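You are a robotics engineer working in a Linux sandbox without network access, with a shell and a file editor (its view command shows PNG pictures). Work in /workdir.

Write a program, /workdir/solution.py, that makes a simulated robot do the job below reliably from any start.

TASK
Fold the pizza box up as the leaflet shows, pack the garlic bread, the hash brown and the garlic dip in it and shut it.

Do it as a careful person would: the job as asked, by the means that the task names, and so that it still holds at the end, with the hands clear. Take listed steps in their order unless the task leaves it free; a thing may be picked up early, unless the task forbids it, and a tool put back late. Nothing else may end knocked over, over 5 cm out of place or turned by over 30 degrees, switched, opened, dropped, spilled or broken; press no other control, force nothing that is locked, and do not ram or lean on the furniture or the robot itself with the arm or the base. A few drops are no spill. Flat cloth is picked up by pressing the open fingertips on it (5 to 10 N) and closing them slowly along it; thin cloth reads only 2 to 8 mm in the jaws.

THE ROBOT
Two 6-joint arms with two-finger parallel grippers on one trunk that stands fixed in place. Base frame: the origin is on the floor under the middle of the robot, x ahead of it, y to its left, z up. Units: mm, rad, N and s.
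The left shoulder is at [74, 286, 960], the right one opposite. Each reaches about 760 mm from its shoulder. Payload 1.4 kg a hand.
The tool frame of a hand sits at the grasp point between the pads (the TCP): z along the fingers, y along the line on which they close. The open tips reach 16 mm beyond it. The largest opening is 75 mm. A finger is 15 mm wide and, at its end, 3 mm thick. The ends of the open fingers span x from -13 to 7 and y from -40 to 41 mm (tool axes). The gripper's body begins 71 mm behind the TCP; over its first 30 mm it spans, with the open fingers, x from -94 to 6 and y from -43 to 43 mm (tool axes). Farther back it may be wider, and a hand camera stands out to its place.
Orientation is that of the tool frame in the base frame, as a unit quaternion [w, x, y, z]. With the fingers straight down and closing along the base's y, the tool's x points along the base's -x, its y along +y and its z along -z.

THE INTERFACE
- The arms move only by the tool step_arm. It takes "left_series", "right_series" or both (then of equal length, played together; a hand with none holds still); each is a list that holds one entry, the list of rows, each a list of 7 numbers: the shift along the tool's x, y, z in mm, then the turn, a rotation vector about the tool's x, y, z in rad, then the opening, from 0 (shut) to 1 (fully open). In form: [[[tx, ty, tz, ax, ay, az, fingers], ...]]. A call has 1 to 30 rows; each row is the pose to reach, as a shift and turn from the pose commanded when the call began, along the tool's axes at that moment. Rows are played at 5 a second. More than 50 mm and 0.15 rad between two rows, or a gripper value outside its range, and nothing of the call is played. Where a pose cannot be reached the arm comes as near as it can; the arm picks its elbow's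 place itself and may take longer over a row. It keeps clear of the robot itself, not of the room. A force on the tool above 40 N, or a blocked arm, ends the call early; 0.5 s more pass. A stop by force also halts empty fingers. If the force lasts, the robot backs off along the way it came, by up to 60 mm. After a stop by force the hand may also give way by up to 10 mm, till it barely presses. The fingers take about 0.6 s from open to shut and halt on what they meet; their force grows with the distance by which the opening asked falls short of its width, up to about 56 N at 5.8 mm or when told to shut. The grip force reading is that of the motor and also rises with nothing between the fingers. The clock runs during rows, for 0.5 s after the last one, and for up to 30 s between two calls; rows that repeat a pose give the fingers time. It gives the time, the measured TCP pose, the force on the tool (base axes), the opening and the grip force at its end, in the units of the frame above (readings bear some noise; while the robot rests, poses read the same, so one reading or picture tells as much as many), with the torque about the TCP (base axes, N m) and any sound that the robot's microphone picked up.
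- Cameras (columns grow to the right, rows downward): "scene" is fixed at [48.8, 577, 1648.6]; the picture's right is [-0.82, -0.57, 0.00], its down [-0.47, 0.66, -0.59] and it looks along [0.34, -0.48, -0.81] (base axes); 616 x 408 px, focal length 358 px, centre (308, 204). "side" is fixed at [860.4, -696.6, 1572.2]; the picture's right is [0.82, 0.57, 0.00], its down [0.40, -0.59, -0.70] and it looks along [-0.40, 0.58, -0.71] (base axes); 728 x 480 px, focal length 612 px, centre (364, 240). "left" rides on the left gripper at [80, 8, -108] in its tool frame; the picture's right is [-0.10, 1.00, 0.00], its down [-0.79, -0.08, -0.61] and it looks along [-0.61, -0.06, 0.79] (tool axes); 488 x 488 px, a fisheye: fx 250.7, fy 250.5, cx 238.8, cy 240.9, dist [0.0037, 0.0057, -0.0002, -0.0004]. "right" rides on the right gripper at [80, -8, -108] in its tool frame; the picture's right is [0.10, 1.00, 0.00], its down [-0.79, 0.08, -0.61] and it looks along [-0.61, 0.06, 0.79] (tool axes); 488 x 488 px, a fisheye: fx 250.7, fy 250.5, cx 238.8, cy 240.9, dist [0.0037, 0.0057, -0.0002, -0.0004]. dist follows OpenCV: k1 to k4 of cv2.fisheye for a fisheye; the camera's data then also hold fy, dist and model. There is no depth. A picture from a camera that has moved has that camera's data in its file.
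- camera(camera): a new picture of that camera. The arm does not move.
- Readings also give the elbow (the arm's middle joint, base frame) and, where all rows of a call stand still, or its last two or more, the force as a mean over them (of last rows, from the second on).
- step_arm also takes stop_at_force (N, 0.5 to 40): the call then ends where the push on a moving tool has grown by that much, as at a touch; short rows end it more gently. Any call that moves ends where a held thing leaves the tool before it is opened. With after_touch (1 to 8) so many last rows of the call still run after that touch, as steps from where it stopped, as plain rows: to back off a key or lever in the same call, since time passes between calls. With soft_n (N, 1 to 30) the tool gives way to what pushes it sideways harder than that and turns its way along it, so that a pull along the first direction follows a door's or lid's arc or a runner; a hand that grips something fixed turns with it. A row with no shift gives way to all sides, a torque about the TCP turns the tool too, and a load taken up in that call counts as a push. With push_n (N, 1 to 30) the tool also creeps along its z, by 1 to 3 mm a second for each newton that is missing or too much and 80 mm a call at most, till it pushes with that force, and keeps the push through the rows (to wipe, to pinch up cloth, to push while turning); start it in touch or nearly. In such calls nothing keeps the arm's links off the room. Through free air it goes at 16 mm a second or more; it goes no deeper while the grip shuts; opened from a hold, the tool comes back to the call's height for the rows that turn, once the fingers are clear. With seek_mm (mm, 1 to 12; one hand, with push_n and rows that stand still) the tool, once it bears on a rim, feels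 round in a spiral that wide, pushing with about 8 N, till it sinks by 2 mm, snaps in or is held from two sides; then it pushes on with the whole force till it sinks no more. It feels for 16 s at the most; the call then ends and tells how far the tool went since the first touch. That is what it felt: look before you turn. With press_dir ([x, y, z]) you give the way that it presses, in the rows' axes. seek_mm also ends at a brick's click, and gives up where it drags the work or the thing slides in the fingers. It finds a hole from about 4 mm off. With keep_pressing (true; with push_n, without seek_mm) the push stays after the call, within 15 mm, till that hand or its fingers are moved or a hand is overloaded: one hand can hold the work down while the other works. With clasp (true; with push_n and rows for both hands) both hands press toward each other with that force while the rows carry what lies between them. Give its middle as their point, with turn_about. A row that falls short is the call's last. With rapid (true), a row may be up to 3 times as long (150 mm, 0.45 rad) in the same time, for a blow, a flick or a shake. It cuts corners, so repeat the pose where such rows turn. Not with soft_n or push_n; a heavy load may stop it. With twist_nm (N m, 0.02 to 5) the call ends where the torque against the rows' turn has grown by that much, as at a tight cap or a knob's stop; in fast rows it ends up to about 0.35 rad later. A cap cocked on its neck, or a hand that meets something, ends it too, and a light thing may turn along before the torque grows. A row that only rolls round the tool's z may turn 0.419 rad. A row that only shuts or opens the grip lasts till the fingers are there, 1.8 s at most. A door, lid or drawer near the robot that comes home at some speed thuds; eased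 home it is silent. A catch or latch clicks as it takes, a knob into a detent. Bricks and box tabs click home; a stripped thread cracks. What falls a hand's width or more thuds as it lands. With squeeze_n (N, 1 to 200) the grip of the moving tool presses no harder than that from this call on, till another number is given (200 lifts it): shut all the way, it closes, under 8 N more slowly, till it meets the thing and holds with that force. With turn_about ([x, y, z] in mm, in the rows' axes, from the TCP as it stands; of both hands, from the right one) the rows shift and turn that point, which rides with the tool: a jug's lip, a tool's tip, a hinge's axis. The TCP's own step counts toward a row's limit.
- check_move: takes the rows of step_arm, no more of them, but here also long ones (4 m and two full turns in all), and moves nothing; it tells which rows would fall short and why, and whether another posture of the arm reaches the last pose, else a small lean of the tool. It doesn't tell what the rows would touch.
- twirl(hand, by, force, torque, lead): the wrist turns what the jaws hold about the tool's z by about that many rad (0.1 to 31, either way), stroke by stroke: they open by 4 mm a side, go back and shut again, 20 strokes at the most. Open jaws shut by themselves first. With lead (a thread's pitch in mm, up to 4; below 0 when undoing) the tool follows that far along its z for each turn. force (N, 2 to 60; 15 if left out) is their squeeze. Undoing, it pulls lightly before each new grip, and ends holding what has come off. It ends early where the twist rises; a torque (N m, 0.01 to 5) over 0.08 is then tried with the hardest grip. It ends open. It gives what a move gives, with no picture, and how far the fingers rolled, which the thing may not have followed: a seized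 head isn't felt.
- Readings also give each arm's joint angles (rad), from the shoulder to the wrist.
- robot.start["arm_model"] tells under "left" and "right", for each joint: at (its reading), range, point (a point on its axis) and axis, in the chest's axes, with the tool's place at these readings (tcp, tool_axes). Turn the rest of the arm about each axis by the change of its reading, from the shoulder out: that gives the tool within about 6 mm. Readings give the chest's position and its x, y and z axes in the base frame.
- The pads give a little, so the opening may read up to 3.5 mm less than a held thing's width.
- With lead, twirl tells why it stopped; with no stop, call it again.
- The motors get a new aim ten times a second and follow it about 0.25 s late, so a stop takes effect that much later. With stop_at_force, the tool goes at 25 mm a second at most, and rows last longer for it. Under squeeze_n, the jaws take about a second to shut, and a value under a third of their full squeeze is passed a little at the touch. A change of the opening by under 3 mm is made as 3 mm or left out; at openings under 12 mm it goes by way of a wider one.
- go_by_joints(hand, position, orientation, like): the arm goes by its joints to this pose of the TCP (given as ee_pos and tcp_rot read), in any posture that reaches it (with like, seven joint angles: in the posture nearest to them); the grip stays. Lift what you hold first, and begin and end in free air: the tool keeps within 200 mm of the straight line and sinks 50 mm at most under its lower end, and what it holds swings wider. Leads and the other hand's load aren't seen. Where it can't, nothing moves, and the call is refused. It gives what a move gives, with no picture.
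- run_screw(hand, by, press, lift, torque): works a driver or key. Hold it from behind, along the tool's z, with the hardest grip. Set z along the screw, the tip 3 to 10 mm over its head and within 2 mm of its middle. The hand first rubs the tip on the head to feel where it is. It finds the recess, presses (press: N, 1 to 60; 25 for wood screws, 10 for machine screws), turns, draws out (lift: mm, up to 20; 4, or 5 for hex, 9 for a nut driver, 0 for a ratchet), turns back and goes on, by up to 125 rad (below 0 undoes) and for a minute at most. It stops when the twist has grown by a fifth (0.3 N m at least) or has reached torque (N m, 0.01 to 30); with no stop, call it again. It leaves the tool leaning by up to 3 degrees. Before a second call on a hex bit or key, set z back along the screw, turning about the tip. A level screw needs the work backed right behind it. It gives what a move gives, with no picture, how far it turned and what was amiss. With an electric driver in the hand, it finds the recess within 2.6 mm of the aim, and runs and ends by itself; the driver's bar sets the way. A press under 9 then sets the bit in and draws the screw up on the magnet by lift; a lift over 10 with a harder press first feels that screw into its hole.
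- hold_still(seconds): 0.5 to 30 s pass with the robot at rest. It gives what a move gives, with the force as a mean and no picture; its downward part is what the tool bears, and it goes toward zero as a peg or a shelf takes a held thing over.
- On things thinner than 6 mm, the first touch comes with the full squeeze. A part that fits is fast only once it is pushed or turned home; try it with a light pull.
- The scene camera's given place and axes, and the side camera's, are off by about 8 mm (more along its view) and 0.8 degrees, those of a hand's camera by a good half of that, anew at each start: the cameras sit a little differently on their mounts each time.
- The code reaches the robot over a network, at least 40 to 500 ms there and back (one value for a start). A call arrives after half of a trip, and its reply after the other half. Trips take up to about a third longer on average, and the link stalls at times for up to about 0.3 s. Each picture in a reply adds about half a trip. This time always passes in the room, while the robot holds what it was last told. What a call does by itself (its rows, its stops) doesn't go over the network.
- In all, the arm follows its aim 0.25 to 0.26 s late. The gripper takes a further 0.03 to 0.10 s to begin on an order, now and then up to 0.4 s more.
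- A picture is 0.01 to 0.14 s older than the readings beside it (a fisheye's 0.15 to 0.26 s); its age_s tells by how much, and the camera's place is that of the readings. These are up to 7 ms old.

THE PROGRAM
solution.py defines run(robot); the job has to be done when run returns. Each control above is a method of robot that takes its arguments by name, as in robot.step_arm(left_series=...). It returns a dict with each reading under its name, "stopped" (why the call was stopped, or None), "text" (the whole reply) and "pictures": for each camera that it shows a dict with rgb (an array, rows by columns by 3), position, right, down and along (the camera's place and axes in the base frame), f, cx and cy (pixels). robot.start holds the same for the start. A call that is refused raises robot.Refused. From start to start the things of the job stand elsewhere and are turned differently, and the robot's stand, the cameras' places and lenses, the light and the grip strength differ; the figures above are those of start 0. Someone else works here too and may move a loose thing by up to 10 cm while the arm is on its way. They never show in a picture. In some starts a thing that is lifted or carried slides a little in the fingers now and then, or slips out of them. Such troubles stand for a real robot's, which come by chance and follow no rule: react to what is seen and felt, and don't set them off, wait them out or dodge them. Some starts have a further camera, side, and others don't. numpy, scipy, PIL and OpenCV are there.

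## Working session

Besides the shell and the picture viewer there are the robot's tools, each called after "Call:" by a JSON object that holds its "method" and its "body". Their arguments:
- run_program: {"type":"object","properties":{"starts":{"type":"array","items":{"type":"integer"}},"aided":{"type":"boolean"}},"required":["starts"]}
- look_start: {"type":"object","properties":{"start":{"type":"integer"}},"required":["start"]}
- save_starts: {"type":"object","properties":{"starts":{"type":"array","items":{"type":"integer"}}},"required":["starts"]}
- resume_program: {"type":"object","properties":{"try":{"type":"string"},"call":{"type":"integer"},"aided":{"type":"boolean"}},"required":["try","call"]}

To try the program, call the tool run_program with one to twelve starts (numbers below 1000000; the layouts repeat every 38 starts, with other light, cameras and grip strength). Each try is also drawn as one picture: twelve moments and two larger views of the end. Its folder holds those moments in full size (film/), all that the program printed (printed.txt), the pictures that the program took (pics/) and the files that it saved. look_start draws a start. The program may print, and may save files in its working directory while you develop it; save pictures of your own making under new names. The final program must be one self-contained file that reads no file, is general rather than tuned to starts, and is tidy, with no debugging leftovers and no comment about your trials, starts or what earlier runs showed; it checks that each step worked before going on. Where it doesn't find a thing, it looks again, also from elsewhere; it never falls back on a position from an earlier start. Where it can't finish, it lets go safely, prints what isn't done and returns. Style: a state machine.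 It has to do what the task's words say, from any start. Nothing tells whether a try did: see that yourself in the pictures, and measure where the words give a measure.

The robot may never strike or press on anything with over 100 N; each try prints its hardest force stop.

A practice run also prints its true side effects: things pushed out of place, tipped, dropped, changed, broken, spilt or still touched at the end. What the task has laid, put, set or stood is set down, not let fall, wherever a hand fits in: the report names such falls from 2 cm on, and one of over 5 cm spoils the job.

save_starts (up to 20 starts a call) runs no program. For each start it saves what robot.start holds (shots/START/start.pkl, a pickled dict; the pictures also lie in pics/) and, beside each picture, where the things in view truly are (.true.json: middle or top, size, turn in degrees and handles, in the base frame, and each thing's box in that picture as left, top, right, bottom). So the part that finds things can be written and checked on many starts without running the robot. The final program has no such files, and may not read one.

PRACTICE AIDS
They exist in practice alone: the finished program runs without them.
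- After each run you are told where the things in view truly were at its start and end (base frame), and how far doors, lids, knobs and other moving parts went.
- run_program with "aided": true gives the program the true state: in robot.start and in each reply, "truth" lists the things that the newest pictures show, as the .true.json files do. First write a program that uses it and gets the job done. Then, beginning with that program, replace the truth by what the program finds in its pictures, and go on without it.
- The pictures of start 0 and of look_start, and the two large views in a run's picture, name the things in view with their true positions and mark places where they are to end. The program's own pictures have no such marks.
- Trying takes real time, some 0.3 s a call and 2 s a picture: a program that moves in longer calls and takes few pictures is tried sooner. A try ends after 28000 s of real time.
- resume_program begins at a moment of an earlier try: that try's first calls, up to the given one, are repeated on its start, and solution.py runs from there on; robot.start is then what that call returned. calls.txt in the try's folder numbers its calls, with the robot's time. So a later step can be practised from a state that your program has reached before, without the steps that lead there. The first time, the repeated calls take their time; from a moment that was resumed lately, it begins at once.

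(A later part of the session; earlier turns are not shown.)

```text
truly, parts that move: pizza box left side turns from 90 (shut) to 0 (open) degrees: 0 at the start, -0.1 to 133.3 on the way, 89.6 at the end; pizza box left front ear turns from 90 (shut) to 0 (open) degrees: -0 at the start, -0 to 149.3 on the way, 89.6 at the end; pizza box left back ear turns from 90 (shut) to 0 (open) degrees: 0 at the start, -0.3 to 139.2 on the way, 89.5 at the end; pizza box front wall turns from 90 (shut) to 0 (open) degrees: -0 at the start, -1.8 to 90.5 on the way, 89.4 at the end; pizza box back wall turns from 90 (shut) to 0 (open) degrees: -0 at the start, -0.8 to 89.7 on the way, 87.5 at the end; pizza box wall top turns from 90 (shut) to 0 (open) degrees: 0 at the start, 0 to 97.6 on the way, 85.3 at the end; pizza box inner wall turns from 90 (shut) to 0 (open) degrees: 0 at the start, 0 to 111.8 on the way, 93.8 at the end; pizza box right side turns from 90 (shut) to 0 (open) degrees: 0 at the start, -0.1 to 150.1 on the way, 89.6 at the end
lift the far ear: the left hand does not hold the ear (opening 54 mm)
The box is folded, packed and shut.

start 388: the program ran to its end; ended at 884 s after 321 calls; force stops 0; side effects: none; picture: runs/074_start388/film.png
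truly, at the start (base frame, mm): pizza box middle [325.0, 158.0, 741.0], turned 28.0 degrees; garlic bread middle [404.0, -220.0, 760.0], turned -21.0 degrees; pizza box inside top [325.0, 159.0, 743.0], turned 28.0 degrees; hash brown middle [358.0, -298.0, 759.0], turned -31.0 degrees; garlic dip middle [341.0, -382.0, 764.0], turned -13.0 degrees; order board middle [369.0, -298.0, 745.0], turned -25.0 degrees; pizza box left front ear middle [276.0, -18.0, 741.0], turned to 0.0 degrees (shut 90.0, open 0.0); pizza box left side middle [214.0, 99.0, 741.0], turned to 0.0 degrees (shut 90.0, open 0.0); pizza box front wall middle [387.0, 42.0, 741.0], turned to -0.0 degrees (shut 90.0, open 0.0); pizza box wall top middle [399.0, 18.0, 741.0], turned to 0.0 degrees (shut 90.0, open 0.0); pizza box inner wall middle [412.0, -6.0, 741.0], turned to 0.0 degrees (shut 90.0, open 0.0); pizza box left back ear middle [154.0, 214.0, 741.0], turned to 0.0 degrees (shut 90.0, open 0.0); pizza box back wall middle [264.0, 273.0, 741.0], turned to -0.0 degrees (shut 90.0, open 0.0); pizza box right front ear middle [498.0, 100.0, 741.0], turned to -0.0 degrees (shut 90.0, open 0.0); pizza box right side middle [436.0, 217.0, 741.0], turned to 0.0 degrees (shut 90.0, open 0.0); pizza box right back ear middle [375.0, 332.0, 741.0], turned to 0.0 degrees (shut 90.0, open 0.0)
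truly, at the end (base frame, mm): pizza box middle [358.0, 143.0, 741.0], turned -16.0 degrees; garlic bread middle [401.0, 137.0, 753.0], turned 75.0 degrees; pizza box inside top [359.0, 145.0, 743.0], turned -16.0 degrees; hash brown middle [330.0, 201.0, 752.0], turned 75.0 degrees; garlic dip middle [307.0, 118.0, 757.0], turned 82.0 degrees; order board middle [369.0, -298.0, 745.0], turned -25.0 degrees; pizza box left back ear middle [314.0, 263.0, 766.0], turned to 89.4 degrees (shut 90.0, open 0.0); pizza box back wall middle [387.0, 247.0, 766.0], turned to 87.5 degrees (shut 90.0, open 0.0); pizza box left lid wing middle [267.0, 173.0, 767.0], turned to 91.9 degrees (shut 90.0, open 0.0); pizza box left side middle [260.0, 171.0, 766.0], turned to 89.5 degrees (shut 90.0, open 0.0); pizza box right back ear middle [458.0, 223.0, 766.0], turned to 89.5 degrees (shut 90.0, open 0.0); pizza box lid middle [360.0, 150.0, 786.0], turned to 94.3 degrees (shut 90.0, open 0.0)
truly, parts that move: pizza box left front ear turns from 90 (shut) to 0 (open) degrees: 0 at the start, 0 to 149.1 on the way, 89.6 at the end; pizza box left side turns from 90 (shut) to 0 (open) degrees: 0 at the start, -0.1 to 134.4 on the way, 89.5 at the end; pizza box front wall turns from 90 (shut) to 0 (open) degrees: -0 at the start, -1.1 to 90.5 on the way, 89.4 at the end; pizza box wall top turns from 90 (shut) to 0 (open) degrees: 0 at the start, 0 to 97.8 on the way, 87 at the end; pizza box inner wall turns from 90 (shut) to 0 (open) degrees: 0 at the start, 0 to 110.5 on the way, 92.2 at the end; pizza box left back ear turns from 90 (shut) to 0 (open) degrees: 0 at the start, -0.3 to 138.4 on the way, 89.4 at the end; pizza box back wall turns from 90 (shut) to 0 (open) degrees: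 -0 at the start, -0.5 to 89.4 on the way, 87.5 at the end; pizza box right front ear turns from 90 (shut) to 0 (open) degrees: -0 at the start, -35.3 to 146.2 on the way, 89.6 at the end
The box is folded, packed and shut.

start 391: the program ran to its end; ended at 790 s after 315 calls; force stops 0; side effects: none; picture: runs/074_start391/film.png
truly, at the start (base frame, mm): pizza box middle [467.0, 182.0, 741.0], turned -1.0 degrees; garlic bread middle [538.0, -306.0, 760.0], turned -146.0 degrees; pizza box inside top [467.0, 184.0, 743.0], turned -1.0 degrees; hash brown middle [502.0, -223.0, 759.0], turned -156.0 degrees; garlic dip middle [443.0, -161.0, 764.0], turned -138.0 degrees; pizza box left side middle [342.0, 184.0, 741.0], turned to 0.0 degrees (shut 90.0, open 0.0); pizza box left front ear middle [340.0, 51.0, 741.0], turned to -0.0 degrees (shut 90.0, open 0.0); pizza box left back ear middle [343.0, 314.0, 741.0], turned to 0.0 degrees (shut 90.0, open 0.0); order board middle [496.0, -232.0, 745.0], turned -150.0 degrees; pizza box front wall middle [466.0, 52.0, 741.0], turned to -0.0 degrees (shut 90.0, open 0.0); pizza box wall top middle [465.0, 24.0, 741.0], turned to 0.0 degrees (shut 90.0, open 0.0); pizza box back wall middle [469.0, 313.0, 741.0], turned to -0.0 degrees (shut 90.0, open 0.0); pizza box inner wall middle [465.0, -3.0, 741.0], turned to 0.0 degrees (shut 90.0, open 0.0); pizza box right side middle [593.0, 181.0, 741.0], turned to 0.0 degrees (shut 90.0, open 0.0); pizza box right front ear middle [591.0, 48.0, 741.0], turned to -0.0 degrees (shut 90.0, open 0.0); pizza box right back ear middle [594.0, 311.0, 741.0], turned to 0.0 degrees (shut 90.0, open 0.0)
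truly, at the end (base frame, mm): pizza box middle [383.0, 141.0, 741.0], turned -16.0 degrees; garlic bread middle [424.0, 133.0, 753.0], turned -106.0 degrees; pizza box inside top [383.0, 143.0, 743.0], turned -16.0 degrees; hash brown middle [355.0, 193.0, 752.0], turned -107.0 degrees; garlic dip middle [333.0, 113.0, 757.0], turned -44.0 degrees; pizza box left back ear middle [340.0, 262.0, 766.0], turned to 89.5 degrees (shut 90.0, open 0.0); pizza box back wall middle [413.0, 245.0, 766.0], turned to 87.5 degrees (shut 90.0, open 0.0); order board middle [496.0, -232.0, 745.0], turned -150.0 degrees; pizza box left lid wing middle [291.0, 173.0, 767.0], turned to 91.4 degrees (shut 90.0, open 0.0); pizza box left side middle [285.0, 170.0, 766.0], turned to 89.6 degrees (shut 90.0, open 0.0); pizza box right back ear middle [483.0, 220.0, 766.0], turned to 89.5 degrees (shut 90.0, open 0.0); pizza box lid middle [385.0, 148.0, 786.0], turned to 94.4 degrees (shut 90.0, open 0.0)
truly, parts that move: pizza box left side turns from 90 (shut) to 0 (open) degrees: 0 at the start, -0.1 to 132.9 on the way, 89.6 at the end; pizza box left front ear turns from 90 (shut) to 0 (open) degrees: -0 at the start, -0 to 148.9 on the way, 89.6 at the end; pizza box left back ear turns from 90 (shut) to 0 (open) degrees: 0 at the start, -0.1 to 137.8 on the way, 89.5 at the end; pizza box front wall turns from 90 (shut) to 0 (open) degrees: -0 at the start, -1.9 to 90.6 on the way, 89.4 at the end; pizza box wall top turns from 90 (shut) to 0 (open) degrees: 0 at the start, 0 to 97.3 on the way, 84.9 at the end; pizza box back wall turns from 90 (shut) to 0 (open) degrees: -0 at the start, -0.5 to 89 on the way, 87.5 at the end; pizza box inner wall turns from 90 (shut) to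 0 (open) degrees: 0 at the start, 0 to 110.4 on the way, 94.2 at the end; pizza box right side turns from 90 (shut) to 0 (open) degrees: 0 at the start, -0.2 to 147.7 on the way, 89.6 at the end
The box is folded, packed and shut.

start 392: the program ran to its end; ended at 752 s after 300 calls; force stops 0; side effects: none; picture: runs/074_start392/film.png
truly, at the start (base frame, mm): pizza box middle [423.0, 11.0, 741.0], turned 11.0 degrees; garlic bread middle [531.0, -283.0, 760.0], turned 38.0 degrees; pizza box inside top [423.0, 13.0, 743.0], turned 11.0 degrees; hash brown middle [574.0, -363.0, 759.0], turned 28.0 degrees; garlic dip middle [637.0, -420.0, 764.0], turned 46.0 degrees; pizza box left side middle [300.0, -13.0, 741.0], turned to 0.0 degrees (shut 90.0, open 0.0); pizza box left back ear middle [275.0, 115.0, 741.0], turned to 0.0 degrees (shut 90.0, open 0.0); pizza box left front ear middle [325.0, -143.0, 741.0], turned to -0.0 degrees (shut 90.0, open 0.0); pizza box back wall middle [398.0, 139.0, 741.0], turned to 0.0 degrees (shut 90.0, open 0.0); pizza box front wall middle [448.0, -117.0, 741.0], turned to -0.0 degrees (shut 90.0, open 0.0); pizza box wall top middle [454.0, -144.0, 741.0], turned to 0.0 degrees (shut 90.0, open 0.0); pizza box left lid wing middle [259.0, 243.0, 741.0], turned to 0.0 degrees (shut 90.0, open 0.0); pizza box inner wall middle [459.0, -170.0, 741.0], turned to 0.0 degrees (shut 90.0, open 0.0); pizza box right side middle [546.0, 35.0, 741.0], turned to 0.0 degrees (shut 90.0, open 0.0); pizza box lid middle [373.0, 263.0, 741.0], turned to 0.0 degrees (shut 90.0, open 0.0); pizza box right back ear middle [521.0, 163.0, 741.0], turned to 0.0 degrees (shut 90.0, open 0.0)
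truly, at the end (base frame, mm): pizza box middle [370.0, 144.0, 741.0], turned -17.0 degrees; garlic bread middle [410.0, 133.0, 753.0], turned 73.0 degrees; pizza box inside top [370.0, 146.0, 743.0], turned -17.0 degrees; hash brown middle [343.0, 197.0, 752.0], turned 74.0 degrees; garlic dip middle [319.0, 115.0, 757.0], turned 140.0 degrees; pizza box left back ear middle [328.0, 264.0, 766.0], turned to 89.5 degrees (shut 90.0, open 0.0); pizza box back wall middle [400.0, 247.0, 766.0], turned to 87.5 degrees (shut 90.0, open 0.0); pizza box left lid wing middle [278.0, 176.0, 767.0], turned to 91.6 degrees (shut 90.0, open 0.0); pizza box left side middle [272.0, 173.0, 766.0], turned to 89.6 degrees (shut 90.0, open 0.0); pizza box right back ear middle [471.0, 222.0, 766.0], turned to 89.5 degrees (shut 90.0, open 0.0); pizza box lid middle [372.0, 151.0, 786.0], turned to 94.4 degrees (shut 90.0, open 0.0); order board middle [579.0, -353.0, 745.0], turned 34.0 degrees
truly, parts that move: pizza box left side turns from 90 (shut) to 0 (open) degrees: 0 at the start, -0.1 to 134.1 on the way, 89.6 at the end; pizza box left back ear turns from 90 (shut) to 0 (open) degrees: 0 at the start, -0.4 to 138.7 on the way, 89.5 at the end; pizza box left front ear turns from 90 (shut) to 0 (open) degrees: -0 at the start, -0 to 149 on the way, 89.6 at the end; pizza box back wall turns from 90 (shut) to 0 (open) degrees: 0 at the start, -0.5 to 89.1 on the way, 87.5 at the end; pizza box front wall turns from 90 (shut) to 0 (open) degrees: -0 at the start, -1.3 to 90.6 on the way, 89.4 at the end; pizza box wall top turns from 90 (shut) to 0 (open) degrees: 0 at the start, 0 to 97.5 on the way, 86.3 at the end; pizza box left lid wing turns from 90 (shut) to 0 (open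) degrees: 0 at the start, -0.1 to 153.9 on the way, 91.6 at the end; pizza box inner wall turns from 90 (shut) to 0 (open) degrees: 0 at the start, 0 to 110.7 on the way, 92.8 at the end
The box is folded, packed and shut.

start 394: the program ran to its end; ended at 794 s after 330 calls; force stops 0; side effects: none; picture: runs/074_start394/film.png
truly, at the start (base frame, mm): pizza box middle [472.0, 236.0, 741.0], turned -19.0 degrees; garlic bread middle [550.0, -223.0, 760.0], turned -162.0 degrees; pizza box inside top [472.0, 238.0, 743.0], turned -19.0 degrees; hash brown middle [539.0, -133.0, 759.0], turned -172.0 degrees; garlic dip middle [499.0, -57.0, 764.0], turned -154.0 degrees; pizza box left front ear middle [310.0, 152.0, 741.0], turned to 0.0 degrees (shut 90.0, open 0.0); pizza box front wall middle [429.0, 112.0, 741.0], turned to -0.0 degrees (shut 90.0, open 0.0); pizza box left side middle [353.0, 277.0, 741.0], turned to 0.0 degrees (shut 90.0, open 0.0); pizza box wall top middle [420.0, 87.0, 741.0], turned to 0.0 degrees (shut 90.0, open 0.0); pizza box inner wall middle [411.0, 61.0, 741.0], turned to 0.0 degrees (shut 90.0, open 0.0); pizza box right front ear middle [547.0, 70.0, 741.0], turned to -0.0 degrees (shut 90.0, open 0.0); pizza box left back ear middle [396.0, 400.0, 741.0], turned to 0.0 degrees (shut 90.0, open 0.0); pizza box right side middle [590.0, 195.0, 741.0], turned to 0.0 degrees (shut 90.0, open 0.0); pizza box back wall middle [515.0, 359.0, 741.0], turned to -0.0 degrees (shut 90.0, open 0.0); pizza box right back ear middle [633.0, 318.0, 741.0], turned to 0.0 degrees (shut 90.0, open 0.0); pizza box left lid wing middle [447.0, 519.0, 741.0], turned to 0.0 degrees (shut 90.0, open 0.0)
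truly, at the end (base frame, mm): pizza box middle [371.0, 146.0, 741.0], turned -16.0 degrees; garlic bread middle [412.0, 142.0, 753.0], turned -105.0 degrees; pizza box inside top [371.0, 147.0, 743.0], turned -16.0 degrees; hash brown middle [342.0, 204.0, 752.0], turned -104.0 degrees; garlic dip middle [319.0, 124.0, 757.0], turned -81.0 degrees; pizza box left back ear middle [328.0, 266.0, 766.0], turned to 89.5 degrees (shut 90.0, open 0.0); pizza box back wall middle [401.0, 249.0, 766.0], turned to 87.5 degrees (shut 90.0, open 0.0); pizza box left lid wing middle [279.0, 177.0, 767.0], turned to 91.7 degrees (shut 90.0, open 0.0); pizza box left side middle [273.0, 174.0, 766.0], turned to 89.6 degrees (shut 90.0, open 0.0); pizza box right back ear middle [471.0, 224.0, 766.0], turned to 89.5 degrees (shut 90.0, open 0.0); pizza box lid middle [373.0, 152.0, 786.0], turned to 94.4 degrees (shut 90.0, open 0.0)
truly, parts that move: pizza box left front ear turns from 90 (shut) to 0 (open) degrees: 0 at the start, 0 to 149.5 on the way, 89.6 at the end; pizza box front wall turns from 90 (shut) to 0 (open) degrees: -0 at the start, -3 to 90.6 on the way, 89.4 at the end; pizza box left side turns from 90 (shut) to 0 (open) degrees: 0 at the start, -0.1 to 132.1 on the way, 89.6 at the end; pizza box wall top turns from 90 (shut) to 0 (open) degrees: 0 at the start, 0 to 97.7 on the way, 86.2 at the end; pizza box inner wall turns from 90 (shut) to 0 (open) degrees: 0 at the start, 0 to 110 on the way, 92.9 at the end; pizza box right front ear turns from 90 (shut) to 0 (open) degrees: -0 at the start, -38.3 to 143.7 on the way, 89.6 at the end; pizza box left back ear turns from 90 (shut) to 0 (open) degrees: 0 at the start, -0.6 to 139 on the way, 89.5 at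 the end; pizza box right side turns from 90 (shut) to 0 (open) degrees: 0 at the start, -0.1 to 150.3 on the way, 89.6 at the end
The box is folded, packed and shut.

start 400: the program ran to its end; ended at 783 s after 319 calls; force stops 0; side effects: none; picture: runs/074_start400/film.png
truly, at the start (base frame, mm): pizza box middle [421.0, 121.0, 741.0], turned -10.0 degrees; garlic bread middle [442.0, -304.0, 760.0], turned 119.0 degrees; pizza box inside top [421.0, 123.0, 743.0], turned -10.0 degrees; hash brown middle [528.0, -275.0, 759.0], turned 109.0 degrees; garlic dip middle [594.0, -221.0, 764.0], turned 127.0 degrees; pizza box left side middle [297.0, 142.0, 741.0], turned to 0.0 degrees (shut 90.0, open 0.0); pizza box left front ear middle [275.0, 11.0, 741.0], turned to -0.0 degrees (shut 90.0, open 0.0); pizza box front wall middle [399.0, -8.0, 741.0], turned to -0.0 degrees (shut 90.0, open 0.0); pizza box wall top middle [394.0, -35.0, 741.0], turned to 0.0 degrees (shut 90.0, open 0.0); pizza box left back ear middle [319.0, 270.0, 741.0], turned to 0.0 degrees (shut 90.0, open 0.0); pizza box inner wall middle [390.0, -62.0, 741.0], turned to 0.0 degrees (shut 90.0, open 0.0); pizza box back wall middle [443.0, 250.0, 741.0], turned to -0.0 degrees (shut 90.0, open 0.0); pizza box right side middle [545.0, 100.0, 741.0], turned to 0.0 degrees (shut 90.0, open 0.0); pizza box right front ear middle [522.0, -31.0, 741.0], turned to -0.0 degrees (shut 90.0, open 0.0); pizza box right back ear middle [566.0, 228.0, 741.0], turned to 0.0 degrees (shut 90.0, open 0.0); pizza box left lid wing middle [350.0, 396.0, 741.0], turned to 0.0 degrees (shut 90.0, open 0.0)
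truly, at the end (base frame, mm): pizza box middle [375.0, 145.0, 741.0], turned -16.0 degrees; garlic bread middle [415.0, 132.0, 753.0], turned -106.0 degrees; pizza box inside top [375.0, 147.0, 743.0], turned -16.0 degrees; hash brown middle [348.0, 196.0, 752.0], turned -105.0 degrees; garlic dip middle [323.0, 120.0, 757.0], turned -138.0 degrees; pizza box left back ear middle [332.0, 266.0, 766.0], turned to 89.5 degrees (shut 90.0, open 0.0); pizza box back wall middle [405.0, 249.0, 766.0], turned to 87.5 degrees (shut 90.0, open 0.0); pizza box left lid wing middle [283.0, 177.0, 767.0], turned to 91.5 degrees (shut 90.0, open 0.0); order board middle [519.0, -268.0, 745.0], turned 115.0 degrees; pizza box left side middle [277.0, 174.0, 766.0], turned to 89.6 degrees (shut 90.0, open 0.0); pizza box right back ear middle [475.0, 224.0, 766.0], turned to 89.4 degrees (shut 90.0, open 0.0); pizza box lid middle [377.0, 152.0, 786.0], turned to 94.4 degrees (shut 90.0, open 0.0)
truly, parts that move: pizza box left side turns from 90 (shut) to 0 (open) degrees: 0 at the start, -0.1 to 134.6 on the way, 89.6 at the end; pizza box left front ear turns from 90 (shut) to 0 (open) degrees: -0 at the start, -0 to 149.5 on the way, 89.6 at the end; pizza box front wall turns from 90 (shut) to 0 (open) degrees: -0 at the start, -1.3 to 90.6 on the way, 89.4 at the end; pizza box wall top turns from 90 (shut) to 0 (open) degrees: 0 at the start, 0 to 97.8 on the way, 86.8 at the end; pizza box left back ear turns from 90 (shut) to 0 (open) degrees: 0 at the start, -0.5 to 138.6 on the way, 89.5 at the end; pizza box inner wall turns from 90 (shut) to 0 (open) degrees: 0 at the start, 0 to 109.5 on the way, 92.4 at the end; pizza box back wall turns from 90 (shut) to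 0 (open) degrees: -0 at the start, -0.6 to 89.9 on the way, 87.5 at the end; pizza box right side turns from 90 (shut) to 0 (open) degrees: 0 at the start, -0.1 to 149.9 on the way, 89.6 at the end
pack the garlic bread: the garlic bread has moved
The box is folded, packed and shut.

start 401: the program ran to its end; ended at 791 s after 316 calls; force stops 0; side effects: none; picture: runs/074_start401/film.png
truly, at the start (base frame, mm): pizza box middle [426.0, 124.0, 741.0], turned 30.0 degrees; garlic bread middle [619.0, -184.0, 760.0], turned -25.0 degrees; pizza box inside top [425.0, 126.0, 743.0], turned 30.0 degrees; hash brown middle [567.0, -258.0, 759.0], turned -35.0 degrees; garlic dip middle [544.0, -340.0, 764.0], turned -17.0 degrees; pizza box left side middle [317.0, 61.0, 741.0], turned to 0.0 degrees (shut 90.0, open 0.0); pizza box left back ear middle [252.0, 173.0, 741.0], turned to 0.0 degrees (shut 90.0, open 0.0); pizza box left front ear middle [384.0, -53.0, 741.0], turned to 0.0 degrees (shut 90.0, open 0.0); pizza box back wall middle [360.0, 237.0, 741.0], turned to -0.0 degrees (shut 90.0, open 0.0); pizza box front wall middle [492.0, 11.0, 741.0], turned to -0.0 degrees (shut 90.0, open 0.0); pizza box wall top middle [506.0, -13.0, 741.0], turned to 0.0 degrees (shut 90.0, open 0.0); pizza box left lid wing middle [195.0, 290.0, 741.0], turned to 0.0 degrees (shut 90.0, open 0.0); pizza box inner wall middle [519.0, -36.0, 741.0], turned to 0.0 degrees (shut 90.0, open 0.0); pizza box lid middle [297.0, 346.0, 741.0], turned to 0.0 degrees (shut 90.0, open 0.0); pizza box right side middle [535.0, 187.0, 741.0], turned to 0.0 degrees (shut 90.0, open 0.0); pizza box right back ear middle [469.0, 300.0, 741.0], turned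 to 0.0 degrees (shut 90.0, open 0.0)
truly, at the end (base frame, mm): pizza box middle [371.0, 124.0, 741.0], turned -14.0 degrees; garlic bread middle [413.0, 122.0, 753.0], turned 75.0 degrees; pizza box inside top [371.0, 125.0, 743.0], turned -14.0 degrees; hash brown middle [340.0, 187.0, 752.0], turned 75.0 degrees; garlic dip middle [318.0, 99.0, 757.0], turned 77.0 degrees; pizza box left back ear middle [324.0, 243.0, 766.0], turned to 89.6 degrees (shut 90.0, open 0.0); pizza box back wall middle [397.0, 228.0, 766.0], turned to 87.5 degrees (shut 90.0, open 0.0); pizza box left lid wing middle [278.0, 152.0, 767.0], turned to 92.5 degrees (shut 90.0, open 0.0); pizza box left side middle [272.0, 149.0, 766.0], turned to 89.6 degrees (shut 90.0, open 0.0); pizza box right back ear middle [469.0, 205.0, 766.0], turned to 89.5 degrees (shut 90.0, open 0.0); order board middle [578.0, -259.0, 745.0], turned -29.0 degrees; pizza box lid middle [372.0, 131.0, 786.0], turned to 94.4 degrees (shut 90.0, open 0.0)
truly, parts that move: pizza box left side turns from 90 (shut) to 0 (open) degrees: 0 at the start, 0 to 132.9 on the way, 89.6 at the end; pizza box left back ear turns from 90 (shut) to 0 (open) degrees: 0 at the start, -0.1 to 138.4 on the way, 89.6 at the end; pizza box left front ear turns from 90 (shut) to 0 (open) degrees: 0 at the start, 0 to 148.4 on the way, 89.6 at the end; pizza box back wall turns from 90 (shut) to 0 (open) degrees: -0 at the start, -0.3 to 89 on the way, 87.5 at the end; pizza box front wall turns from 90 (shut) to 0 (open) degrees: -0 at the start, -1.8 to 90.6 on the way, 89.5 at the end; pizza box wall top turns from 90 (shut) to 0 (open) degrees: 0 at the start, 0 to 97.5 on the way, 82.5 at the end; pizza box left lid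 wing turns from 90 (shut) to 0 (open) degrees: 0 at the start, -0.7 to 155.4 on the way, 92.5 at the end; pizza box inner wall turns from 90 (shut) to 0 (open) degrees: 0 at the start, 0 to 109.5 on the way, 96.5 at the end
The box is folded, packed and shut.

start 406: the program ran to its end; ended at 967 s after 358 calls; force stops 0; side effects: none; picture: runs/074_start406/film.png
truly, at the start (base frame, mm): pizza box middle [482.0, 139.0, 741.0], turned -24.0 degrees; garlic bread middle [511.0, -353.0, 760.0], turned -172.0 degrees; pizza box inside top [482.0, 140.0, 743.0], turned -24.0 degrees; hash brown middle [515.0, -262.0, 759.0], turned 178.0 degrees; garlic dip middle [490.0, -181.0, 764.0], turned -164.0 degrees; pizza box left front ear middle [313.0, 68.0, 741.0], turned to 0.0 degrees (shut 90.0, open 0.0); pizza box left side middle [367.0, 189.0, 741.0], turned to 0.0 degrees (shut 90.0, open 0.0); pizza box wall top middle [418.0, -6.0, 741.0], turned to 0.0 degrees (shut 90.0, open 0.0); pizza box front wall middle [429.0, 19.0, 741.0], turned to -0.0 degrees (shut 90.0, open 0.0); pizza box inner wall middle [407.0, -31.0, 741.0], turned to 0.0 degrees (shut 90.0, open 0.0); pizza box left back ear middle [420.0, 308.0, 741.0], turned to 0.0 degrees (shut 90.0, open 0.0); pizza box right front ear middle [543.0, -33.0, 741.0], turned to -0.0 degrees (shut 90.0, open 0.0); order board middle [506.0, -268.0, 745.0], turned -176.0 degrees; pizza box back wall middle [535.0, 258.0, 741.0], turned to -0.0 degrees (shut 90.0, open 0.0); pizza box right side middle [597.0, 88.0, 741.0], turned to 0.0 degrees (shut 90.0, open 0.0)
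truly, at the end (base frame, mm): pizza box middle [358.0, 149.0, 741.0], turned -14.0 degrees; garlic bread middle [402.0, 135.0, 753.0], turned -105.0 degrees; pizza box inside top [358.0, 150.0, 743.0], turned -14.0 degrees; hash brown middle [329.0, 199.0, 752.0], turned -103.0 degrees; garlic dip middle [309.0, 119.0, 757.0], turned -70.0 degrees; pizza box left back ear middle [311.0, 267.0, 766.0], turned to 89.5 degrees (shut 90.0, open 0.0); pizza box back wall middle [384.0, 253.0, 766.0], turned to 87.5 degrees (shut 90.0, open 0.0); order board middle [506.0, -268.0, 745.0], turned -176.0 degrees; pizza box left lid wing middle [266.0, 176.0, 767.0], turned to 91.8 degrees (shut 90.0, open 0.0); pizza box left side middle [259.0, 173.0, 766.0], turned to 89.5 degrees (shut 90.0, open 0.0); pizza box right back ear middle [456.0, 231.0, 766.0], turned to 89.5 degrees (shut 90.0, open 0.0); pizza box lid middle [360.0, 155.0, 786.0], turned to 94.4 degrees (shut 90.0, open 0.0)
truly, parts that move: pizza box left front ear turns from 90 (shut) to 0 (open) degrees: 0 at the start, 0 to 149.5 on the way, 89.6 at the end; pizza box left side turns from 90 (shut) to 0 (open) degrees: 0 at the start, 0 to 132.8 on the way, 89.5 at the end; pizza box wall top turns from 90 (shut) to 0 (open) degrees: 0 at the start, 0 to 97.8 on the way, 84.7 at the end; pizza box front wall turns from 90 (shut) to 0 (open) degrees: -0 at the start, -2.4 to 90.6 on the way, 89.4 at the end; pizza box inner wall turns from 90 (shut) to 0 (open) degrees: 0 at the start, 0 to 110.3 on the way, 94.4 at the end; pizza box left back ear turns from 90 (shut) to 0 (open) degrees: 0 at the start, -0.7 to 137.7 on the way, 89.5 at the end; pizza box right front ear turns from 90 (shut) to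 0 (open) degrees: -0 at the start, -33.1 to 147.9 on the way, 89.6 at the end; pizza box back wall turns from 90 (shut) to 0 (open) degrees: -0 at the start, -1.1 to 89.3 on the way, 87.5 at the end
start the near side: the left arm stopped: stopped in row 11 (left hand): the held thing left the tool; the commanded pose is now the measured one
pack the hash brown: the right arm stopped: stopped in row 7 (right hand): the held thing left the tool; the commanded pose is now the measured one
The box is folded, packed and shut.

start 412: the program ran to its end; ended at 676 s after 271 calls; force stops 0; side effects: order box left side is still touched; picture: runs/074_start412/film.png
truly, at the start (base frame, mm): pizza box middle [401.0, 233.0, 741.0], turned 22.0 degrees; garlic bread middle [512.0, -63.0, 760.0], turned 17.0 degrees; pizza box inside top [401.0, 234.0, 743.0], turned 22.0 degrees; hash brown middle [523.0, -153.0, 759.0], turned 7.0 degrees; garlic dip middle [561.0, -229.0, 764.0], turned 25.0 degrees; pizza box left side middle [285.0, 185.0, 741.0], turned to 0.0 degrees (shut 90.0, open 0.0); pizza box left front ear middle [335.0, 63.0, 741.0], turned to -0.0 degrees (shut 90.0, open 0.0); pizza box left back ear middle [236.0, 306.0, 741.0], turned to 0.0 degrees (shut 90.0, open 0.0); pizza box front wall middle [451.0, 112.0, 741.0], turned to -0.0 degrees (shut 90.0, open 0.0); pizza box wall top middle [461.0, 86.0, 741.0], turned to 0.0 degrees (shut 90.0, open 0.0); pizza box back wall middle [352.0, 354.0, 741.0], turned to 0.0 degrees (shut 90.0, open 0.0); pizza box inner wall middle [471.0, 61.0, 741.0], turned to 0.0 degrees (shut 90.0, open 0.0); pizza box right side middle [518.0, 280.0, 741.0], turned to 0.0 degrees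 (shut 90.0, open 0.0); pizza box right front ear middle [567.0, 158.0, 741.0], turned to 0.0 degrees (shut 90.0, open 0.0); pizza box left lid wing middle [196.0, 429.0, 741.0], turned to 0.0 degrees (shut 90.0, open 0.0); pizza box right back ear middle [468.0, 401.0, 741.0], turned to 0.0 degrees (shut 90.0, open 0.0)
truly, at the end (base frame, mm): pizza box middle [416.0, 161.0, 776.0], turned 154.0 degrees; garlic bread middle [512.0, -63.0, 760.0], turned 17.0 degrees; pizza box inside top [416.0, 160.0, 778.0], turned 154.0 degrees; hash brown middle [523.0, -153.0, 759.0], turned 7.0 degrees; garlic dip middle [561.0, -229.0, 764.0], turned 25.0 degrees; pizza box left side middle [511.0, 123.0, 799.0], turned to 89.7 degrees (shut 90.0, open 0.0); pizza box right lid wing middle [252.0, 44.0, 944.0], turned to 91.4 degrees (shut 90.0, open 0.0); pizza box left back ear middle [443.0, 45.0, 834.0], turned to 84.2 degrees (shut 90.0, open 0.0); pizza box lid middle [333.0, -10.0, 931.0], turned to 7.2 degrees (shut 90.0, open 0.0); pizza box left front ear middle [527.0, 224.0, 765.0], turned to 89.6 degrees (shut 90.0, open 0.0); pizza box left lid wing middle [426.0, -40.0, 944.0], turned to 91.1 degrees (shut 90.0, open 0.0); pizza box back wall middle [365.0, 56.0, 829.0], turned to 29.4 degrees (shut 90.0, open 0.0); pizza box lid flap middle [303.0, -72.0, 1031.0], turned to -1.3 degrees (shut 90.0, open 0.0); pizza box right back ear middle [308.0, 110.0, 834.0], turned to 82.8 degrees (shut 90.0, open 0.0); pizza box inner wall middle [461.0, 253.0, 767.0], turned to 93.8 degrees (shut 90.0, open 0.0); pizza box wall top middle [466.0, 263.0, 788.0], turned to 85.3 degrees (shut 90.0, open 0.0)
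truly, parts that move: pizza box left side turns from 90 (shut) to 0 (open) degrees: 0 at the start, -0.1 to 133.5 on the way, 89.7 at the end; pizza box left front ear turns from 90 (shut) to 0 (open) degrees: -0 at the start, -0 to 149.4 on the way, 89.6 at the end; pizza box left back ear turns from 90 (shut) to 0 (open) degrees: 0 at the start, -0.3 to 138.5 on the way, 84.2 at the end; pizza box front wall turns from 90 (shut) to 0 (open) degrees: -0 at the start, -1.8 to 90.6 on the way, 89.4 at the end; pizza box wall top turns from 90 (shut) to 0 (open) degrees: 0 at the start, 0 to 101.7 on the way, 85.3 at the end; pizza box back wall turns from 90 (shut) to 0 (open) degrees: 0 at the start, -0.8 to 86.5 on the way, 29.4 at the end; pizza box inner wall turns from 90 (shut) to 0 (open) degrees: 0 at the start, -1.4 to 110.4 on the way, 93.8 at the end; pizza box right side turns from 90 (shut) to 0 (open) degrees: 0 at the start, -0.1 to 150.3 on the way, 88.9 at the end
fold the second wing: the right hand has no free way
put the box down: the right hand has no free way
Giving up: the right arm stopped: right hand out of reach, approached as far as the arm can: row 1 (row 1: the arm would meet the other arm; short by 10.0 mm and 0.122 rad).  Not done: put the box down, fold the flap, set the box ready, pack the garlic bread, pack the hash brown, pack the garlic dip, shut the lid.

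start 413: the program ran to its end; ended at 807 s after 333 calls; force stops 0; side effects: none; picture: runs/074_start413/film.png
truly, at the start (base frame, mm): pizza box middle [445.0, 169.0, 741.0], turned 10.0 degrees; garlic bread middle [441.0, -165.0, 760.0], turned 94.0 degrees; pizza box inside top [445.0, 171.0, 743.0], turned 10.0 degrees; hash brown middle [531.0, -175.0, 759.0], turned 84.0 degrees; garlic dip middle [614.0, -155.0, 764.0], turned 102.0 degrees; pizza box left side middle [321.0, 146.0, 741.0], turned to 0.0 degrees (shut 90.0, open 0.0); pizza box left back ear middle [298.0, 274.0, 741.0], turned to 0.0 degrees (shut 90.0, open 0.0); pizza box back wall middle [421.0, 298.0, 741.0], turned to 0.0 degrees (shut 90.0, open 0.0); pizza box left front ear middle [346.0, 16.0, 741.0], turned to -0.0 degrees (shut 90.0, open 0.0); order board middle [526.0, -165.0, 745.0], turned 90.0 degrees; pizza box front wall middle [469.0, 40.0, 741.0], turned to -0.0 degrees (shut 90.0, open 0.0); pizza box wall top middle [474.0, 13.0, 741.0], turned to 0.0 degrees (shut 90.0, open 0.0); pizza box inner wall middle [479.0, -13.0, 741.0], turned to 0.0 degrees (shut 90.0, open 0.0); pizza box right side middle [569.0, 192.0, 741.0], turned to 0.0 degrees (shut 90.0, open 0.0); pizza box left lid wing middle [284.0, 403.0, 741.0], turned to 0.0 degrees (shut 90.0, open 0.0); pizza box right back ear middle [545.0, 320.0, 741.0], turned to 0.0 degrees (shut 90.0, open 0.0)
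truly, at the end (base frame, mm): pizza box middle [362.0, 117.0, 741.0], turned -16.0 degrees; garlic bread middle [403.0, 109.0, 753.0], turned -107.0 degrees; pizza box inside top [362.0, 118.0, 743.0], turned -16.0 degrees; hash brown middle [333.0, 174.0, 752.0], turned 77.0 degrees; garlic dip middle [310.0, 94.0, 757.0], turned -165.0 degrees; pizza box left back ear middle [319.0, 237.0, 766.0], turned to 89.5 degrees (shut 90.0, open 0.0); pizza box back wall middle [392.0, 220.0, 766.0], turned to 87.5 degrees (shut 90.0, open 0.0); pizza box left lid wing middle [270.0, 148.0, 767.0], turned to 90.8 degrees (shut 90.0, open 0.0); pizza box left side middle [264.0, 145.0, 766.0], turned to 89.6 degrees (shut 90.0, open 0.0); pizza box right back ear middle [462.0, 195.0, 766.0], turned to 89.5 degrees (shut 90.0, open 0.0); pizza box lid middle [364.0, 123.0, 786.0], turned to 94.4 degrees (shut 90.0, open 0.0); order board middle [526.0, -165.0, 745.0], turned 90.0 degrees
truly, parts that move: pizza box left side turns from 90 (shut) to 0 (open) degrees: 0 at the start, -0.1 to 133.5 on the way, 89.6 at the end; pizza box left back ear turns from 90 (shut) to 0 (open) degrees: 0 at the start, -0.7 to 138.2 on the way, 89.5 at the end; pizza box back wall turns from 90 (shut) to 0 (open) degrees: 0 at the start, -0.4 to 88.9 on the way, 87.5 at the end; pizza box left front ear turns from 90 (shut) to 0 (open) degrees: -0 at the start, -0 to 148.7 on the way, 89.6 at the end; pizza box front wall turns from 90 (shut) to 0 (open) degrees: -0 at the start, -2.4 to 90.6 on the way, 89.4 at the end; pizza box wall top turns from 90 (shut) to 0 (open) degrees: 0 at the start, 0 to 97 on the way, 82.9 at the end; pizza box inner wall turns from 90 (shut) to 0 (open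) degrees: 0 at the start, 0 to 112.1 on the way, 96.2 at the end; pizza box right side turns from 90 (shut) to 0 (open) degrees: 0 at the start, -0.2 to 149.8 on the way, 89.6 at the end
pack the hash brown: the right hand does not hold the hash brown (opening 0 mm)
The box is folded, packed and shut.
```

```bash
cd /workdir && ls && wc -l src/*.py && dev/lg 074_380 | head -150
```

```text
dev
old
pics
runs
shots
solution.py
src
start0
view
   113 src/a_geometry.py
   133 src/b_box.py
   236 src/c_vision.py
   159 src/d_arm.py
   141 src/e_belief.py
   105 src/f_robot.py
   129 src/g_space.py
    97 src/h_survey.py
   170 src/i_hands.py
   387 src/j_steps.py
   376 src/k_tray.py
   298 src/l_lid.py
   181 src/m_job.py
  2525 total
== survey #1 @0 t=0
   ->  box 433 95 11 0
   room 259.0 [676. 160.   8.] [ 524.9 -269.6 -193.8] [ 0.3 -3.3] [-0.7 -4.3] [-1. -4.]
== lift the near ear #1 @41 t=65
   plan LiftEar 1 0  m10
   width ear 63.8 [ 1.  -2.8 17.1] off [-2.1 -6.2 -1.9]  box 433 94 11 0
   -> fe-=17 box 432 100 11 0
== start the near side #1 @50 t=90
   plan StartSide -1 64 (-60, 0) at [420. 450. -24.   0.] m9 7s
   plan StartSide -1 60 (-60, 0)  m10
   width side- 41.2 [0.8 0.1 0.8] off [-0.7 -0.4 -0. ] fe-=17 box 412 454 -23 0
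   FAIL the left arm stopped: stopped in row 8 (left hand): force at 40 N  | s-=38 fe-=12 box 387 459 -21 0
   -> s-=17 fe-=14 box 388 459 -20 0
== lift the near ear #2 @66 t=128
   plan LiftEar 1 0 at [420. 330.   0.   0.] m10
   plan LiftEar 1 0  m10
   width ear 64.1 [-0.1 -0.9 24.8] off [-0.4 -4.  -1.3] s-=4 fe-=14 box 409 331 0 4
   look @80 left ok 0.60 98 [13.3 -6.9 -0.3] s- 7/12 fe- 19/27
   -> s-=12 fe-=27 box 410 339 -1 0
== start the near side #2 @80 t=161
   plan StartSide -1 64 (-60, 0) at [420. 450. -24.   0.] m10 12s
   look @83 left ok 0.67 129 [12.2 -6.1 -0.6] fe- 19/27
   plan StartSide -1 64 (-60, 0)  m8
   width side- 41.8 [-1.2 -0.4  4.1] off [-1.5 -0.2  0.4] s-=12 fe-=26 box 403 453 -21 0
   FAIL the left arm stopped: stopped in row 7 (left hand): force at 40 N  | s-=39 fe-=21 box 385 456 -19 0
   -> s-=16 fe-=22 box 387 455 -19 0
== lift the near ear #3 @95 t=197
   plan LiftEar 1 0 at [420. 330.   0.   0.] m10
   look @98 left ok 0.75 147 [16.9 -5.  -0.8] fe- 8/22
   look @101 left ok 0.74 147 [14.3 -6.5 -0.8] fe- 9/22
   plan LiftEar 1 0  m10
   width ear 66.1 [-1.2  0.7 24.4] off [ 1.3 -4.4 -1.3] s-=4 fe-=22 box 403 332 0 4
   look @109 left ok 0.61 100 [15.4 -6.4 -0.9] s- 5/11 fe- 18/47
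   -> s-=11 fe-=47 box 403 335 -1 0
== lift the near ear #4 @109 t=230
   plan LiftEar 1 0  m10
   look @112 left ok 0.63 104 [15.  -7.2 -1.1] fe- 7/47
   width ear 66.1 [ 0.2 -0.2 26.6] off [-0.6 -4.6 -1.2] s-=3 fe-=47 box 402 331 -1 3
   look @117 left ok 0.56 90 [16.4 -6.8 -0.4] s- 2/10 fe- 18/49
   -> s-=10 fe-=49 box 403 332 -1 0
== lift the near ear #5 @117 t=249
   plan LiftEar 1 0  m10
   look @120 left ok 0.52 87 wide [14.3 -7.5 -0.8] s- 2/10 fe- 7/49
   width ear 58.6 [ 0.4  1.3 20.6] off [-1.1 -3.2 -1. ] s-=2 fe-=49 box 402 325 0 2
   look @125 left ok 0.50 80 wide [17.9 -6.7 -0.9] s- 1/10 fe- 6/53
   -> s-=10 fe-=53 box 402 329 -1 0
== lift the near ear #6 @125 t=268
   plan LiftEar 1 0  m10
   look @128 left ok 0.52 87 wide [17.  -7.5 -1.2] s- 1/10 fe- 7/53
   width ear 66.4 [-0.8  0.5 28.4] off [ 1.7 -3.6 -1.2] s-=2 fe-=53 box 402 324 -1 2
   look @133 left ok 0.54 89 wide [16.7 -5.6 -1.1] s- 0/10 fe- 18/54
   -> s-=10 fe-=54 box 401 324 -1 0
== lift the near ear #7 @133 t=289
   plan LiftEar 1 0  m10
   look @136 left ok 0.50 83 wide [16.9 -5.5 -1.1] s- 0/10 fe- 7/54
   width ear 65.0 [-0.6 -0.4 28.1] off [ 0.5 -5.  -1.2] s-=2 fe-=54 box 400 319 0 2
   look @141 left ok 0.56 91 [16.3 -4.4 -1.3] s- 0/10 fe- 18/55
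   -> s-=10 fe-=55 box 401 320 0 0
== lift the near ear #8 @141 t=310
   plan LiftEar 1 0  m10
   look @144 left ok 0.56 93 [16.2 -5.9 -1.5] s- 0/10 fe- 7/55
   width ear 63.2 [ 0.9 -0.2 24.9] off [-2.  -4.8 -1.2] s-=2 fe-=55 box 400 315 0 2
   look @149 left ok 0.54 88 wide [17.2 -5.9 -1.6] s- 0/9 fe- 8/56
   -> s-=9 fe-=56 box 400 319 0 0
== lift the near ear #9 @149 t=329
END t=336 s-=9 fe-=56 box 400 319 0 0 [ 209. -611.   20.] [ 126. -574.   19.] [  41. -569.   24.]
```

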